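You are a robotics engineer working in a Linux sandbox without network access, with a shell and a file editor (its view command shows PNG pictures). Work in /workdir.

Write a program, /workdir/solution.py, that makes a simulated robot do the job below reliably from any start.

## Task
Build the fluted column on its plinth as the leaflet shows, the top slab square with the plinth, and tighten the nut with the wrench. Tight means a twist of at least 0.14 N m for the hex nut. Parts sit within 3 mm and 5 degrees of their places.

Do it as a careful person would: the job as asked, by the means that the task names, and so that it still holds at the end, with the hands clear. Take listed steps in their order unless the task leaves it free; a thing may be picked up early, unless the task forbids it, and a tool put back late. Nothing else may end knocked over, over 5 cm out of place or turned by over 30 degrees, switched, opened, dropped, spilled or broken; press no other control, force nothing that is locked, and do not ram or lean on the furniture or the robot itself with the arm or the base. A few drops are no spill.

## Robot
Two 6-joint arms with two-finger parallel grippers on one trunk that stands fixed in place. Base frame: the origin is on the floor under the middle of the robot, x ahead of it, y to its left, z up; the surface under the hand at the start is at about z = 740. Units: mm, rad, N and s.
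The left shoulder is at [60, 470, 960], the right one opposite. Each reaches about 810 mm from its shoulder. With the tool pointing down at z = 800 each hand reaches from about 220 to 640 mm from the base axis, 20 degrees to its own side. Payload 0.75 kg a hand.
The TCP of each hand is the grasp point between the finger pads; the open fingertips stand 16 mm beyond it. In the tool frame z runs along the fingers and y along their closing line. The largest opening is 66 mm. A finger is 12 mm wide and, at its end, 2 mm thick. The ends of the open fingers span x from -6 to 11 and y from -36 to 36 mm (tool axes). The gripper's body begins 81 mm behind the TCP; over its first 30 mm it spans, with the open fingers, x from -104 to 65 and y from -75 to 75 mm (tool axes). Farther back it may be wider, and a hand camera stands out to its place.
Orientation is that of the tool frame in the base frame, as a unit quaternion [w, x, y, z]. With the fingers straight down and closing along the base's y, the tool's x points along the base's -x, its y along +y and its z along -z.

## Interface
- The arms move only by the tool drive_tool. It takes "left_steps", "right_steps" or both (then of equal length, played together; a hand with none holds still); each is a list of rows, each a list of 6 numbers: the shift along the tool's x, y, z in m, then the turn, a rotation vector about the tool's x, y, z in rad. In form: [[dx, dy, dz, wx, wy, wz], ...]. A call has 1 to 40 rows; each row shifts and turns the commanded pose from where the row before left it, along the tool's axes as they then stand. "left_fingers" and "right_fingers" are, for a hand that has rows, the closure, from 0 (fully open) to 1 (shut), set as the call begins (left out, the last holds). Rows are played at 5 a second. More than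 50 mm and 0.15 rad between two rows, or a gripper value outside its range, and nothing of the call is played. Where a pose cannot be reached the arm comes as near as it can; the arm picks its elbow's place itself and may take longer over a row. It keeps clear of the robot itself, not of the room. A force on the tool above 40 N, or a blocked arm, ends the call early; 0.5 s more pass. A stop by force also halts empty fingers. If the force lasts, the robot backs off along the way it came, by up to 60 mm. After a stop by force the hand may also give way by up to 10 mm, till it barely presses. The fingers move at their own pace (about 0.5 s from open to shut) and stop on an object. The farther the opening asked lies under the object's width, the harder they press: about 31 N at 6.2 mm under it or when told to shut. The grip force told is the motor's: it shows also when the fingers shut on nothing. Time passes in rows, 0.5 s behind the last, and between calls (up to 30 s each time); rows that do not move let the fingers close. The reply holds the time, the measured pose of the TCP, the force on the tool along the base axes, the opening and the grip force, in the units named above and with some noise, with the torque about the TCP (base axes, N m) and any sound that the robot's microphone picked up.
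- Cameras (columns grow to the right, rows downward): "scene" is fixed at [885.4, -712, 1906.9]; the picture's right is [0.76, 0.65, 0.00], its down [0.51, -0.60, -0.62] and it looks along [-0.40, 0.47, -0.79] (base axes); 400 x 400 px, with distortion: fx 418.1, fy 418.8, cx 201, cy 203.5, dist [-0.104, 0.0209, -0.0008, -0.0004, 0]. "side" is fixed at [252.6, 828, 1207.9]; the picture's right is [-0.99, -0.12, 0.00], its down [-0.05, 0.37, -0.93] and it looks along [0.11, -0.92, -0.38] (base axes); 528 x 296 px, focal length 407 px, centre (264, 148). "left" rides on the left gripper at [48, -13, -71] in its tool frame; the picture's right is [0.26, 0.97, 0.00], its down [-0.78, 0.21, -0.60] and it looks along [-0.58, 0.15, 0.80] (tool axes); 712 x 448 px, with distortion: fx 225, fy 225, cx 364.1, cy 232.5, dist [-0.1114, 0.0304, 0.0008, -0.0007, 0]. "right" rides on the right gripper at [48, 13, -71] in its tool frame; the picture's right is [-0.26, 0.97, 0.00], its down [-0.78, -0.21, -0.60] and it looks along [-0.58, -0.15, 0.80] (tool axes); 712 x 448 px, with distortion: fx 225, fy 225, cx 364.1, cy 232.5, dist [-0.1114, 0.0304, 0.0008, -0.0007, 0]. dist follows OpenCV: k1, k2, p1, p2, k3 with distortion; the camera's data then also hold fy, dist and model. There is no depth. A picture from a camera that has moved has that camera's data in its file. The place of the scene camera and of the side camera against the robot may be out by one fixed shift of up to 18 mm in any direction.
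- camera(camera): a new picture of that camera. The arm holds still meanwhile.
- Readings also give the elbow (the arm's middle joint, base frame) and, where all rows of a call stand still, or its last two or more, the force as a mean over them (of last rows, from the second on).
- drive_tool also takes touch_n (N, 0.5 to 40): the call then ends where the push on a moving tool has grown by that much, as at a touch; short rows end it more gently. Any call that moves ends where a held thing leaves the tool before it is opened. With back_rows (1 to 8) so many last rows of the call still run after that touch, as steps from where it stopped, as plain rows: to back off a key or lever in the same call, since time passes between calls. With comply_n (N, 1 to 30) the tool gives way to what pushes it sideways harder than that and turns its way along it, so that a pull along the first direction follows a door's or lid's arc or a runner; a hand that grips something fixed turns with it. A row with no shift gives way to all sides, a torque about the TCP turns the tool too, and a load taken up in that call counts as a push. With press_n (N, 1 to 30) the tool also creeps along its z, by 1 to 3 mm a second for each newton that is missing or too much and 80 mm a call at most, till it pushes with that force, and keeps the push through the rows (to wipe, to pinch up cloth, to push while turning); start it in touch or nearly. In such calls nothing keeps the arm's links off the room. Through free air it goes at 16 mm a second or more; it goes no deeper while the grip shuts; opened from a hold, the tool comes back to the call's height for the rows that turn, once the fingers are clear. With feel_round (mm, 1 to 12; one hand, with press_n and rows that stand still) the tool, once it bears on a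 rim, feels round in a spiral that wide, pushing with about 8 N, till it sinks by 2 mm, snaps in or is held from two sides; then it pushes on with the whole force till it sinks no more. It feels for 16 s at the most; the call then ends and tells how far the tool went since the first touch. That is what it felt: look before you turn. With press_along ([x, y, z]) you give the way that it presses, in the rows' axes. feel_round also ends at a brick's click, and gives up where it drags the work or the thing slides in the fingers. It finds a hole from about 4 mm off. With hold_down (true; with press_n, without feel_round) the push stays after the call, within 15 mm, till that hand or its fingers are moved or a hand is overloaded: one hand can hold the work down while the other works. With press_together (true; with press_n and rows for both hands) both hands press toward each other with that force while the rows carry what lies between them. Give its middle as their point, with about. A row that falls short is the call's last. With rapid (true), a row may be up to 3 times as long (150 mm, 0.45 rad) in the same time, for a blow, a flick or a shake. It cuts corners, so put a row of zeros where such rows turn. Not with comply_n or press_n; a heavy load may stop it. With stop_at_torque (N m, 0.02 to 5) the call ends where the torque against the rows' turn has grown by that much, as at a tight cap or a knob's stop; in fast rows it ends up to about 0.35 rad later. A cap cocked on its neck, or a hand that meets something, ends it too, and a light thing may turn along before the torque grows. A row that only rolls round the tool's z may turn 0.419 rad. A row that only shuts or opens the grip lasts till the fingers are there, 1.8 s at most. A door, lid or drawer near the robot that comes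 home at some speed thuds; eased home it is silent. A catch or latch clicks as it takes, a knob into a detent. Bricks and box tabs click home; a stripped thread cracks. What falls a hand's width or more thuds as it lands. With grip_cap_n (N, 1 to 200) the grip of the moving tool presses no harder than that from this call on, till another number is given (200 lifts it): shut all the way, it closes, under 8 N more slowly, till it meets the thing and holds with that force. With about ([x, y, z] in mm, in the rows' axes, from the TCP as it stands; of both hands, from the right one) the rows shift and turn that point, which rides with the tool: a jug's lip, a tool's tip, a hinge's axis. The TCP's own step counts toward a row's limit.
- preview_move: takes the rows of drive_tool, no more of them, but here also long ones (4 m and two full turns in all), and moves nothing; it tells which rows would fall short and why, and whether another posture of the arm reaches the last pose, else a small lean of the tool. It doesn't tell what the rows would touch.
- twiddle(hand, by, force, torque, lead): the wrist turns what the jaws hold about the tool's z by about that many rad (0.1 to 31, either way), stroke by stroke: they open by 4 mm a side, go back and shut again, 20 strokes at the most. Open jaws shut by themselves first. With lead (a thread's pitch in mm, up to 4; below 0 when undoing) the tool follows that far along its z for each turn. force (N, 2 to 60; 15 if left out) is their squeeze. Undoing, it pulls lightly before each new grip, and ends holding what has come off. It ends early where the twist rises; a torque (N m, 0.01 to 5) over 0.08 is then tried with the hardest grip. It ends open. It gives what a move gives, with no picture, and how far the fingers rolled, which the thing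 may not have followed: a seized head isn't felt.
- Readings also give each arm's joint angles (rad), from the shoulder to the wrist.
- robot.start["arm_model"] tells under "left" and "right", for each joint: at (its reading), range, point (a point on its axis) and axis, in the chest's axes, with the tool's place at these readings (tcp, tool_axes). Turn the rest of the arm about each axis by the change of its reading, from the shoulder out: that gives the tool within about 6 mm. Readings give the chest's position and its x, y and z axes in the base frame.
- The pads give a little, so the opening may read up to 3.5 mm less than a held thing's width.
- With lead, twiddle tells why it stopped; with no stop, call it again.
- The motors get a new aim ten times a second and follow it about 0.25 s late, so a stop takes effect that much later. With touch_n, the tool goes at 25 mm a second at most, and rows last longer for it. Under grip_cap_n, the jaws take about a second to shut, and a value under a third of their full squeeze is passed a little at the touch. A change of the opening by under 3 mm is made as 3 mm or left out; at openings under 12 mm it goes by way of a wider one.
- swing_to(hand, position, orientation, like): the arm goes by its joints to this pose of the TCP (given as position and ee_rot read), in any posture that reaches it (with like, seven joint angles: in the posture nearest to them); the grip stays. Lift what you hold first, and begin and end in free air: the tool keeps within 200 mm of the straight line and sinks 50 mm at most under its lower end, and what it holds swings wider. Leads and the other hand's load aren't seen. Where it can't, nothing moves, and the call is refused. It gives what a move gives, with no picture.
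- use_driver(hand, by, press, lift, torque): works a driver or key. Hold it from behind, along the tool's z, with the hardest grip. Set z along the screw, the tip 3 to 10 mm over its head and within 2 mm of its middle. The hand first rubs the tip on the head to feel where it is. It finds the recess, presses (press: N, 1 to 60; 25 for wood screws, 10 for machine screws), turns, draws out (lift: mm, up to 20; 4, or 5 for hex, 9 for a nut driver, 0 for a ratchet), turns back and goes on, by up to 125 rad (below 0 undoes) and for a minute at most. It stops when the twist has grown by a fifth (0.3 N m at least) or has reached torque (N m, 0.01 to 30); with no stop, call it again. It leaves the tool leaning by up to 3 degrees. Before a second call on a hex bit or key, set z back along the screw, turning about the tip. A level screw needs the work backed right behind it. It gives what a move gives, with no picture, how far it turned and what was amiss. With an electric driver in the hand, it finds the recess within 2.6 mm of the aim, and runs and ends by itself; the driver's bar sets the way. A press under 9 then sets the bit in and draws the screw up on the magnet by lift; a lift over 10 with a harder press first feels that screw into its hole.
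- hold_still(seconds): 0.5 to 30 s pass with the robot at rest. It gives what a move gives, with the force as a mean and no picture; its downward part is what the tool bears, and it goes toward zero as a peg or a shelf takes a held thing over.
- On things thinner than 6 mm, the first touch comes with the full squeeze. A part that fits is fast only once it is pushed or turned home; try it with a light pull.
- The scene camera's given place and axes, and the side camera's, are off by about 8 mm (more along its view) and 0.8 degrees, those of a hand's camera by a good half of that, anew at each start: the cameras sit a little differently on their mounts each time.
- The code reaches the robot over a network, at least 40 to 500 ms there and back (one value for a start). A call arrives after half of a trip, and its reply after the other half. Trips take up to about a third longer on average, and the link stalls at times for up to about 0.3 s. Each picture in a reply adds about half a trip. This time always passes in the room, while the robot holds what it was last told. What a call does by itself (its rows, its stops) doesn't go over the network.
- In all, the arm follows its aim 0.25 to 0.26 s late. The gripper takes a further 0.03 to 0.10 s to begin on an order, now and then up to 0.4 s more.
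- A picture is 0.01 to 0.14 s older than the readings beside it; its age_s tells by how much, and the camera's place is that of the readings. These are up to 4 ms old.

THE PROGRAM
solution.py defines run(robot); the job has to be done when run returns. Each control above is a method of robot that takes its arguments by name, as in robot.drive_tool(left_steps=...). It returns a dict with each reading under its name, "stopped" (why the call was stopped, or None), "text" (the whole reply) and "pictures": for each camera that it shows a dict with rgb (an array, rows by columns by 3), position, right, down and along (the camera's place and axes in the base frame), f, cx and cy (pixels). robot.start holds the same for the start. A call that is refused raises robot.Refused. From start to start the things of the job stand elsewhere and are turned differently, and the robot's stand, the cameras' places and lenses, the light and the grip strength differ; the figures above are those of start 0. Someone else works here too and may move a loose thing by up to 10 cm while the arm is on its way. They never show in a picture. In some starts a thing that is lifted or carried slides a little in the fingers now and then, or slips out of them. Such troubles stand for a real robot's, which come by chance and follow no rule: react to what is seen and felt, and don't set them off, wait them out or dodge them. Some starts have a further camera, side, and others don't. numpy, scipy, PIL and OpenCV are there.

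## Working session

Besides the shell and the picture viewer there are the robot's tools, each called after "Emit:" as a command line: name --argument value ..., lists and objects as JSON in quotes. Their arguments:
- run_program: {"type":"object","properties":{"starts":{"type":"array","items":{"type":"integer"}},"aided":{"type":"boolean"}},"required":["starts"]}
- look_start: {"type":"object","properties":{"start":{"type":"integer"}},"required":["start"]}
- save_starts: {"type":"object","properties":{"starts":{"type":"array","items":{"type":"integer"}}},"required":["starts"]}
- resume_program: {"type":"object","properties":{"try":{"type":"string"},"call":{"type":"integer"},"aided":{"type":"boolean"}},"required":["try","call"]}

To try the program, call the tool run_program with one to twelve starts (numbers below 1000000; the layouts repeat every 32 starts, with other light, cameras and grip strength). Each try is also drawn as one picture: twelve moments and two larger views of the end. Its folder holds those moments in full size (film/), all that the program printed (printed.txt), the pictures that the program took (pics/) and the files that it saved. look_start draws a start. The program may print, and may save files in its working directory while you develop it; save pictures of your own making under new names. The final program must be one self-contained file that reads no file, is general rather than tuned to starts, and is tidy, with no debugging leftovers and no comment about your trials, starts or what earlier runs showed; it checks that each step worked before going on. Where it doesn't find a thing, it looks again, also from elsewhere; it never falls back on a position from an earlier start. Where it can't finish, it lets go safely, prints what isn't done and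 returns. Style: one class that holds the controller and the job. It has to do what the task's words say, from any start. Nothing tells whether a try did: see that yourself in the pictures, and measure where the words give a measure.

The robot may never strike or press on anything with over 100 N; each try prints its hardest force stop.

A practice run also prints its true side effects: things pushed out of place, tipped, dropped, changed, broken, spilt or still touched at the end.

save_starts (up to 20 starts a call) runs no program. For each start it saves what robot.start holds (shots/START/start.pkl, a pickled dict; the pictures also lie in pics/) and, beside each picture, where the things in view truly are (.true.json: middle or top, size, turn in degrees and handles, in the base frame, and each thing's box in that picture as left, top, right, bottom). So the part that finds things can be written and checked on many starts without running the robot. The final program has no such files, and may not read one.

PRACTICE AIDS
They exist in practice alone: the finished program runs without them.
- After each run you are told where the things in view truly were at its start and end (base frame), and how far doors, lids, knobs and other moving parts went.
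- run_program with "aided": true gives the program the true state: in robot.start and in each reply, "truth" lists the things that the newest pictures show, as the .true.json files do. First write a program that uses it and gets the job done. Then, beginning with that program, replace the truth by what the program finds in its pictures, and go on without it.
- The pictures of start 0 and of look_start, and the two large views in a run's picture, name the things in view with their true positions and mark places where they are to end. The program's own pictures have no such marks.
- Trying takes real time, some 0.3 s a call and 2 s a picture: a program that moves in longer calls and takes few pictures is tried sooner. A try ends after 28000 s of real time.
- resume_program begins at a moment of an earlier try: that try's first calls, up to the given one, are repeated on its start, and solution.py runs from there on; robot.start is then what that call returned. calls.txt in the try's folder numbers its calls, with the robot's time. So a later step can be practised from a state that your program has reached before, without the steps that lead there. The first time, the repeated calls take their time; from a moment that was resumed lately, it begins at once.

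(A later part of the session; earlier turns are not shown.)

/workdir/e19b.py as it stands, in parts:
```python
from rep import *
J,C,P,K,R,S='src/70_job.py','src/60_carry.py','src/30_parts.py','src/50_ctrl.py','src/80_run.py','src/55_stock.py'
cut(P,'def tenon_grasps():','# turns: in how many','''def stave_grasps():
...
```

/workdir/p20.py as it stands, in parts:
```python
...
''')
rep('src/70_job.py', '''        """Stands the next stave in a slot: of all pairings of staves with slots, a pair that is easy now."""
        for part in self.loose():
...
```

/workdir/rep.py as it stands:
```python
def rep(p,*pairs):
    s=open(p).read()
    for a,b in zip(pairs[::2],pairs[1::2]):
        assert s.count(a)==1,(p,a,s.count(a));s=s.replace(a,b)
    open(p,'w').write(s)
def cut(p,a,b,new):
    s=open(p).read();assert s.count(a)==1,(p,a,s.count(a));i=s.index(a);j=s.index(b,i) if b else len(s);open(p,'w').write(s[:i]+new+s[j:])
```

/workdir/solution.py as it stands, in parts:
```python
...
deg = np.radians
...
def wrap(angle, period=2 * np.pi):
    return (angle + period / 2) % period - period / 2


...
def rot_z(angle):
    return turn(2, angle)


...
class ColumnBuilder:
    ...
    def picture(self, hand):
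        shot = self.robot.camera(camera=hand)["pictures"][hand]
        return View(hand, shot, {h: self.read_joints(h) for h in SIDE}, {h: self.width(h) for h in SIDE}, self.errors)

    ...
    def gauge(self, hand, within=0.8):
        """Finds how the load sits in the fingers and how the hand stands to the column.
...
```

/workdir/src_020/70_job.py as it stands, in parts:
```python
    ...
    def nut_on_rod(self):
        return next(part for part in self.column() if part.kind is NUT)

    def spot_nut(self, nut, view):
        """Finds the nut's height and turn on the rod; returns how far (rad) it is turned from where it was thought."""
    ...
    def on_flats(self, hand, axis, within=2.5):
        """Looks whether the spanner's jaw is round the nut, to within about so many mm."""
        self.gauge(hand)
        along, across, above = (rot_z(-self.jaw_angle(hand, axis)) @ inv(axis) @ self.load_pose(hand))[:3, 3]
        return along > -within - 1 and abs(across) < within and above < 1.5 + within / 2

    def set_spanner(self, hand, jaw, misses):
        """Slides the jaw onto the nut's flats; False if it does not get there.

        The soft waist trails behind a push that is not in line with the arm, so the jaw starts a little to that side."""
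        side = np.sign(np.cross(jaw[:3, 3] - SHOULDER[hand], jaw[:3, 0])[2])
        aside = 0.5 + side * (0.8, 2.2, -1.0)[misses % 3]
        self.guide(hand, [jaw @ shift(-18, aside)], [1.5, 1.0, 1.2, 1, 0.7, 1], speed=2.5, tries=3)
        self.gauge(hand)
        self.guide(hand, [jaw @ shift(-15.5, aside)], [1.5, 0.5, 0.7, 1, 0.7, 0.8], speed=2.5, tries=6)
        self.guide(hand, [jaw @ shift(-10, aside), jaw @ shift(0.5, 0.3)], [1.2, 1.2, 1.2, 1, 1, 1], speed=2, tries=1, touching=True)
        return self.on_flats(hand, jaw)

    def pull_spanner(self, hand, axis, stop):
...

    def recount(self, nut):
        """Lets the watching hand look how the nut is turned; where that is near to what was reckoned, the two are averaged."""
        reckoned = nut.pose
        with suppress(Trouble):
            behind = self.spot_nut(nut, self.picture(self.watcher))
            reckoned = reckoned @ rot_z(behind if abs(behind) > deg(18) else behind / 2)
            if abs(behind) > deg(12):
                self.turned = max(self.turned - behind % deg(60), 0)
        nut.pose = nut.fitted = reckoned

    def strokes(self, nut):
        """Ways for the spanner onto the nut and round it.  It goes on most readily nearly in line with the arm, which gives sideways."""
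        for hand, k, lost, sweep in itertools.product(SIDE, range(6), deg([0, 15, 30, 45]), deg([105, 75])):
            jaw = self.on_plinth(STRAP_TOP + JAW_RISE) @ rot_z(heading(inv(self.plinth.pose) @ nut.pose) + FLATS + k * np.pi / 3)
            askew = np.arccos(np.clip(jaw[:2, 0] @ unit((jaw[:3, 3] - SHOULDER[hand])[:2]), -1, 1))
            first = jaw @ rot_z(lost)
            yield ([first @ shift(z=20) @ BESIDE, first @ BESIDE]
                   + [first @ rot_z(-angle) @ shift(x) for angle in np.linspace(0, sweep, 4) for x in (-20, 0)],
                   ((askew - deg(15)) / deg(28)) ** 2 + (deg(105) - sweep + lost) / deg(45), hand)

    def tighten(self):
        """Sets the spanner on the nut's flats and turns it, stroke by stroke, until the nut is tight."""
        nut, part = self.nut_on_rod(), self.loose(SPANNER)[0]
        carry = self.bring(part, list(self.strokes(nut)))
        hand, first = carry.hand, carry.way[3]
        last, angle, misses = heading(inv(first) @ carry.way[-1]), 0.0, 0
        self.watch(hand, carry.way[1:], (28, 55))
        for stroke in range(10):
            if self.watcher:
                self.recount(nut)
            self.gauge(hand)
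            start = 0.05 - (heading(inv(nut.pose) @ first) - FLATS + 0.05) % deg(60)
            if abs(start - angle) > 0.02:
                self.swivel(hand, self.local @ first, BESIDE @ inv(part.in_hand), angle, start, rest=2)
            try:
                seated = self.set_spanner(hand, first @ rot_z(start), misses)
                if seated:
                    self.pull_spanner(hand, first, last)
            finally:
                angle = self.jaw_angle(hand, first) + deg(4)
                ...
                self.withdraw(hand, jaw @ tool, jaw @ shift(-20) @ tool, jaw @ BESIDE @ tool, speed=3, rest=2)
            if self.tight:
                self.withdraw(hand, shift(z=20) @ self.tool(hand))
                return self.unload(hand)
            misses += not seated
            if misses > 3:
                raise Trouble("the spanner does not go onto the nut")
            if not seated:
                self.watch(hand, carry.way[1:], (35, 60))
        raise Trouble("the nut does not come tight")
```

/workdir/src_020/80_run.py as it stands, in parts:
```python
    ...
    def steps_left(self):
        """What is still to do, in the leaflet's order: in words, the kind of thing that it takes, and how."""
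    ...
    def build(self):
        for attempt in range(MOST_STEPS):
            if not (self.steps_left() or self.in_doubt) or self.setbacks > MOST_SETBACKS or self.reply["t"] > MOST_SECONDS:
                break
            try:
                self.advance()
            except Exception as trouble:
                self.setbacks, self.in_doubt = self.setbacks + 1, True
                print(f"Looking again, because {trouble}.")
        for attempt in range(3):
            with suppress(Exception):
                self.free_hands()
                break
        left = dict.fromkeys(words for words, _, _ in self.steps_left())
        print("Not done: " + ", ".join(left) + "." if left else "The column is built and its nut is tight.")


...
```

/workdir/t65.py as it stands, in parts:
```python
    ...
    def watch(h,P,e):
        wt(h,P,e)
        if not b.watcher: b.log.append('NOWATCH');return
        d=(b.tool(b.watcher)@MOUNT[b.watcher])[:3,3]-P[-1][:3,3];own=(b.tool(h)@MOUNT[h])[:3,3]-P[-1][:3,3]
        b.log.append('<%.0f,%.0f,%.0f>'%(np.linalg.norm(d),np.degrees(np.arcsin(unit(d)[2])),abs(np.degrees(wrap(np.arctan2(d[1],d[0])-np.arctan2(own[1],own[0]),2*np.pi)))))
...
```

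```bash
cd /workdir && cat > p21.py <<'EOF'
from rep import *
cut('src/70_job.py', '    def recount(self, nut):', '    def strokes(self, nut):', '''    def recount(self, hand, poses):
        """Lets the watching hand look from two sides how the nut is turned; one picture can mislead, so both have to agree."""
        nut, offs = self.nut_on_rod(), []
        reckoned = nut.pose
        for look in range(2):
            if look or not self.watcher:
                self.watch(hand, poses, (35, 60))
            with suppress(Trouble):
                offs += [self.spot_nut(nut, self.picture(eye)) for eye in [self.watcher] if eye]
            nut.pose = nut.fitted = reckoned
        if len(offs) == 2 and abs(wrap(offs[1] - offs[0], np.pi / 3)) < deg(8):
            behind = offs[0] + wrap(offs[1] - offs[0], np.pi / 3) / 2
            nut.pose = nut.fitted = reckoned @ rot_z(behind if abs(behind) > deg(12) else behind / 2)
            if abs(behind) > deg(12):
                self.turned = max(self.turned - behind % deg(60), 0)

''')
rep('src/70_job.py', '''        for stroke in range(10):
            if self.watcher:
                self.recount(nut)
            self.gauge(hand)
''', '''        for stroke in range(10):
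''')
rep('src/70_job.py', '''                self.watch(hand, carry.way[1:], (35, 60))
        raise''', '''                self.recount(hand, carry.way[1:])
            self.gauge(hand)
        raise''')
rep('src/70_job.py', 'side * (0.8, 2.2, -1.0)[misses % 3]', 'side * (1.8, 0.6, 2.6, -1.0)[misses % 4]')
rep('src/80_run.py', '''        left = dict.fromkeys(words for words, _, _ in self.steps_left())
''', '''        left = dict.fromkeys([words for words, _, _ in self.steps_left()] + ["check that all stands as it should"] * self.in_doubt)
''')
EOF
python3 p21.py && python3 build.py final && sed -n '/def recount/,/def return_spanner/p' solution.py | grep -v '^$' | tail -32
cat > t21.py <<'EOF'
import re,sys
s=open('t65.py').read()
print(s[:1500])
EOF
python3 t21.py; ls -l --time-style=+%d_%H:%M x*.py | awk '{print $6,$7}' | sort | tail -22 | tr '\n' ';'; echo; ls runs | sed 's/_.*//' | uniq -c | tr '\n' ';'
```

```text
2496 lines
                   + [first @ rot_z(-angle) @ shift(x) for angle in np.linspace(0, sweep, 4) for x in (-20, 0)],
                   ((askew - deg(15)) / deg(28)) ** 2 + (deg(105) - sweep + lost) / deg(45), hand)
    def tighten(self):
        """Sets the spanner on the nut's flats and turns it, stroke by stroke, until the nut is tight."""
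        nut, part = self.nut_on_rod(), self.loose(SPANNER)[0]
        carry = self.bring(part, list(self.strokes(nut)))
        hand, first = carry.hand, carry.way[3]
        last, angle, misses = heading(inv(first) @ carry.way[-1]), 0.0, 0
        self.watch(hand, carry.way[1:], (28, 55))
        for stroke in range(10):
            start = 0.05 - (heading(inv(nut.pose) @ first) - FLATS + 0.05) % deg(60)
            if abs(start - angle) > 0.02:
                self.swivel(hand, self.local @ first, BESIDE @ inv(part.in_hand), angle, start, rest=2)
            try:
                seated = self.set_spanner(hand, first @ rot_z(start), misses)
                if seated:
                    self.pull_spanner(hand, first, last)
            finally:
                angle = self.jaw_angle(hand, first) + deg(4)
                jaw, tool = self.local @ first @ rot_z(angle), inv(part.in_hand)
                self.withdraw(hand, jaw @ tool, jaw @ shift(-20) @ tool, jaw @ BESIDE @ tool, speed=3, rest=2)
            if self.tight:
                self.withdraw(hand, shift(z=20) @ self.tool(hand))
                return self.unload(hand)
            misses += not seated
            if misses > 3:
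                raise Trouble("the spanner does not go onto the nut")
            if not seated:
                self.recount(hand, carry.way[1:])
            self.gauge(hand)
        raise Trouble("the nut does not come tight")
    def return_spanner(self):
"""dry run of the whole job on detected poses: t65.py starts"""
exec(open('t63.py').read().split("if __name__")[0])
def from_truth(n):
    STAND.update(NOMINAL);L=layout(n);m=Mock([]);b=ColumnBuilder(Counted(m));b.G=np.eye(4)
    for t in sorted(L,key=lambda t:t['name']!='column plinth'):
        if t['name'] in KIND: b.parts.append(Part(KIND[t['name']],truth_pose(t)))
    b.plinth=b.parts[0];b.plinth.fitted=P=b.plinth.pose;b.fixtures=fixtures_for(P,(P[0,3]+170,-230+P[1,3]*.5,0));b.survey=Survey.__new__(Survey)
    d=ground(0,1)[...,:2]-P[:2,3];b.survey.inland=np.min([d[...,0]+250,440-d[...,0],590-abs(ground(0,1)[...,1])],0)
    if b.missing(SPANNER): b.parts.append(Part(SPANNER,P@shift(-178,-24,17)@rot_z(deg(-76))))
    if b.missing(NUT): b.parts.append(Part(NUT,P@shift(-130,-30,5)))
    return b,m
def prepare(n):
    if n not in SURV: return from_truth(n)
    b,truth=restore(n);nut=b.loose(NUT)[0]
    if glob.glob(f'runs/*_start{n}/close.pkl'):
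        f='v/nut_%d.pkl'%n
        if not os.path.exists(f):
            W=close(n);b.look_round=lambda *a:W;b.inspect_nut(nut);pickle.dump(nut.pose,open(f,'wb'));del b.look_round
        nut.pose=pickle.load(open(f,'rb'))
    STAND.update(NOMINAL);m=Mock([]);b2=ColumnBuilder(Counted(m))
    for k in 'G table parts fixtures plinth survey'.split(): setattr(b2,k,getattr(b,k))
    return b2,m
ALL=[prepare(int(n)) for n in sys.argv[1:]]
exec('_fit=fit_pose'+open('mock.py').read().split('_fit=fit_pose')[1])
for k in('fit_pose','best_fit')
26_12:08 x7.py;26_12:30 x8.py;26_12:53 x9.py;26_13:16 x10.py;26_13:47 x11.py;26_14:18 x12.py;26_15:19 x14.py;26_16:09 x15.py;26_18:01 x16.py;26_19:38 x17.py;26_23:12 x19.py;
      1 003;      1 004;      3 005;      1 006;      1 007;      2 008;      8 009;      3 010;      6 011;      1 012;      1 013;     12 014;     12 015;     12 016;     12 017;     12 018;     12 019;     12 020;
```

```bash
cd /workdir && cp src/70_job.py /tmp/70_keep.py && python3 - <<'EOF'
from rep import *
rep('src/70_job.py','''        return self.on_flats(hand, jaw)
''','''        return self.on_flats(hand, jaw) and misses > 0
''')
EOF
(timeout 70 python3 t65.py 0 2>&1 | tail -5 | cut -c1-700); cp /tmp/70_keep.py src/70_job.py; python3 build.py final; grep -c "and misses > 0" solution.py; ls -l --time-style=+%d_%H:%M *.py | awk '{print $6,$7}' | sort | tail -75 | tr '\n' ';'
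```

```text
0 [414.  -7.] [At 0 s: fit the base ring.] BRr-30(4.8) [At 36 s: fit the stave.] lA-30(2.7) [At 74 s: fit the stave.] lA-30(2.8) [At 102 s: fit the stave.] lA+10(3.4) [At 131 s: fit the stave.] lA-20(3.8) [At 162 s: fit the stave.] rA-40(4.9) [At 196 s: fit the stave.] lA-60(7.8) [At 234 s: fit the stave.] lA-50(5.7) [At 267 s: fit the stave.] rA-70(12.3) [At 301 s: fit the neck ring.] | NRr-30(3.5) <180,34,149> [At 351 s: fit the flared ring.] FRr-30(2.9) <194,41,154> [At 404 s: fit the top slab.] SLr-30(2.8) <192,37,129> [At 450 s: fit the strap.] STl-50(3.0) <161,38,176> [At 497 s: fit the nut.] NUr-20(6.5) <162,36,176> [At 549 s: run the nut down.] sweep 120 lean -40 [At 549 s: tighten t
2496 lines
0
26_16:08 dev.py;26_16:09 x15.py;26_17:24 t70.py;26_17:25 t71.py;26_17:26 t72.py;26_17:32 t73.py;26_17:38 t74.py;26_17:40 e1.py;26_17:40 t75.py;26_17:41 t76.py;26_17:44 t77.py;26_17:46 t78.py;26_17:46 t79.py;26_17:46 t80.py;26_17:50 t81.py;26_17:56 t82.py;26_18:01 x16.py;26_18:06 t83.py;26_19:19 tw.py;26_19:20 t84.py;26_19:20 t85.py;26_19:22 t86.py;26_19:23 t91.py;26_19:24 t90.py;26_19:24 t92.py;26_19:25 t93.py;26_19:26 t94.py;26_19:29 t95.py;26_19:37 e17a.py;26_19:37 t100.py;26_19:38 x17.py;26_19:44 t101.py;26_19:48 t102.py;26_19:48 t103.py;26_20:58 t110.py;26_20:58 t111.py;26_20:58 t112.py;26_20:59 t113.py;26_20:59 t114.py;26_20:59 t115.py;26_21:00 t116.py;26_21:01 t117.py;26_21:04 t120.py;26_21:06 t121.py;26_21:11 e18.py;26_21:15 t122.py;26_21:15 t123.py;26_21:16 t124.py;26_21:17 t125.py;26_21:19 e20.py;26_21:19 t127.py;26_21:20 e21.py;26_21:20 t126.py;26_21:22 mock.py;26_21:23 t65.py;26_23:01 t128.py;26_23:03 t129.py;26_23:07 t131.py;26_23:08 e19.py;26_23:11 t132.py;26_23:12 e19b.py;26_23:12 x19.py;27_00:22 t130.py;27_00:24 t133.py;27_00:24 t134.py;27_00:24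 t135.py;27_00:27 t136.py;27_00:29 p20.py;27_00:30 devlog.py;27_00:32 final_020.py;27_02:05 m20.py;27_02:05 m21.py;27_02:07 p21.py;27_02:07 solution.py;27_02:07 t21.py;
```

```bash
cd /workdir && grep -n "def guarded" -A14 devlog.py | cut -c1-220; for r in 019_start224 019_start225 019_start230 019_start235 $(ls runs | grep -E "^01[0-3]"); do echo $r $(tail -n2 runs/$r/log.txt 2>/dev/null | cut -c1-110) '|' $(tail -n1 runs/$r/printed.txt | cut -c1-80) '|' $(tail -n1 runs/$r/calls.txt); done; python3 - <<'EOF'
from rep import *
rep('src/70_job.py','''        return self.on_flats(hand, jaw)
''','''        return self.on_flats(hand, jaw) and misses > 0
''')
EOF
(timeout 70 python3 t65.py 0 2>&1 | tail -3 | rev | cut -c1-330 | rev); cp /tmp/70_keep.py src/70_job.py; python3 build.py final; grep -c "and misses > 0" solution.py
```

```text
136:def guarded(b,f):
137-    try: f()
138-    except OutOfTime: print('OUT OF TIME')
139-    except Exception: print(traceback.format_exc())
140-    dump_track();import resource,builtins
141-    m='END calls %d t %.0f cpu %.0f rss %d left %s'%(b.robot.n,b.robot.t,time.process_time(),resource.getrusage(resource.RUSAGE_SELF).ru_maxrss//1000,list(dict.fromkeys(w for w,_,_ in b.steps_left()))[:2]);print(m);b
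019_start224 The column is built and its nut is tight. END calls 975 t 1573 cpu 94 rss 358 left [] | END calls 975 t 1573 cpu 94 rss 358 left [] | 975 1573.2 s drive_tool
019_start225 The column is built and its nut is tight. END calls 801 t 1548 cpu 86 rss 325 left [] | END calls 801 t 1548 cpu 86 rss 325 left [] | 801 1547.5 s drive_tool
019_start230 OUT OF TIME END calls 1232 t 2252 cpu 136 rss 399 left ['run the nut down', 'tighten the nut'] | END calls 1232 t 2252 cpu 136 rss 399 left ['run the nut down', 'tighten the nut | 1232 2251.5 s drive_tool
019_start235 OUT OF TIME END calls 1240 t 2250 cpu 200 rss 463 left ['run the nut down', 'tighten the nut'] | END calls 1240 t 2250 cpu 200 rss 463 left ['run the nut down', 'tighten the nut | 1240 2250.3 s drive_tool
010_start0 | cpu 2.866007619 | 30 57.3 s camera
010_start45 | cpu 7.097193191 | 195 325.0 s camera
010_start52 | cpu 6.852051738 | 176 267.9 s camera
011_start0 44 75s guide z25.6 calls 3 off [ 0.6 3.4 4.6 0.4 1. -1.2] cpu 3.755734486 | <run_path>.Trouble: the base ring did not stay where it was put | 47 79.3 s camera
011_start38 turn 60 [ 0.4 -0.2 -0.8 0.4 -0.2 -60.4] T[ -7. 75. 204.] y-85.0 t3 T[ 0. 0. 203.] y140.0 t0 F[-14. cpu 6.114985358 | | 257 418.1 s camera
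011_start4 0 F[ 3. 3. -1.] tz0.04 w12.5 g6.8 | F[-7. -4. -2.] tz-0.07 w0.0 g14.9 [ -6.7 -5. -4.2 -31.4 -0.5 -36.2] cpu 3.203255077 | Refused: row 5 steps farther than a row can; nothing moved | 71 84.8 s drive_tool
011_start45 18 31s take base ring right w15.5 lean -30 cost 3.5 width 0.0 at [ 332. -173. 739.] cpu 3.300612052 | <run_path>.Trouble: the base ring is not to be seen in the hand | 29 53.6 s camera
011_start52 263 372s let_go off [ 0.4 -0.3 1.5 -0.2 0.3 0.8] TRUE [-25. 25. 109.] r35.4 az135 yaw 135.0 tilt 0 cpu 15.158936352 | <run_path>.Trouble: there is no way to carry the neck ring | 263 372.1 s camera
011_start63 !! call 24 drive_tool stopped in row 2 (left hand): the force on the tool passed its limit at 40 N (the rea cpu 2.056002509 | <run_path>.Trouble: the left arm was stopped: stopped in row 2 (left hand): the | 24 39.0 s drive_tool
012_start52 !! call 528 drive_tool stopped in row 6 (right hand): the held thing left the tool; the commanded pose is n cpu 11.802217326 | <run_path>.Trouble: the right arm was stopped: stopped in row 6 (right hand): th | 528 840.8 s drive_tool
013_start52 712 1121s let_go off [ 2.1 -0.2 1.1 -0.3 0.5 -1.5] TRUE [-177. 49. 19.] r183.7 az165 yaw -91.0 tilt 2 cpu 11.557013429 | | 712 1121.1 s camera
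2496 lines
0
bash: rev: command not found
bash: rev: command not found
```

```bash
cd /workdir; cmp src/70_job.py /tmp/70_keep.py && python3 - <<'EOF'
from rep import *
rep('src/70_job.py','''        return self.on_flats(hand, jaw)
''','''        return self.on_flats(hand, jaw) and misses > 0
''')
EOF
timeout 60 python3 t65.py 0 > v/m3.txt 2>&1; cp /tmp/70_keep.py src/70_job.py; tail -c 420 v/m3.txt; python3 build.py final; grep -c "and misses > 0" solution.py; diff final_020.py solution.py | grep -c '^[<>]'; cp solution.py final_021.py
```

```text
t 351 s: fit the flared ring.] FRr-30(2.9) <194,41,154> [At 404 s: fit the top slab.] SLr-30(2.8) <192,37,129> [At 450 s: fit the strap.] STl-50(3.0) <161,38,176> [At 497 s: fit the nut.] NUr-20(6.5) <162,36,176> [At 549 s: run the nut down.] sweep 120 lean -40 [At 549 s: tighten the nut.] SPl-10(4.5) <153,31,125> <189,59,86> (+5>-40:42) (+26>-22:88) [The column is built and its nut is tight.] calls 414 t 683 cpu 21
2496 lines
0
28
```

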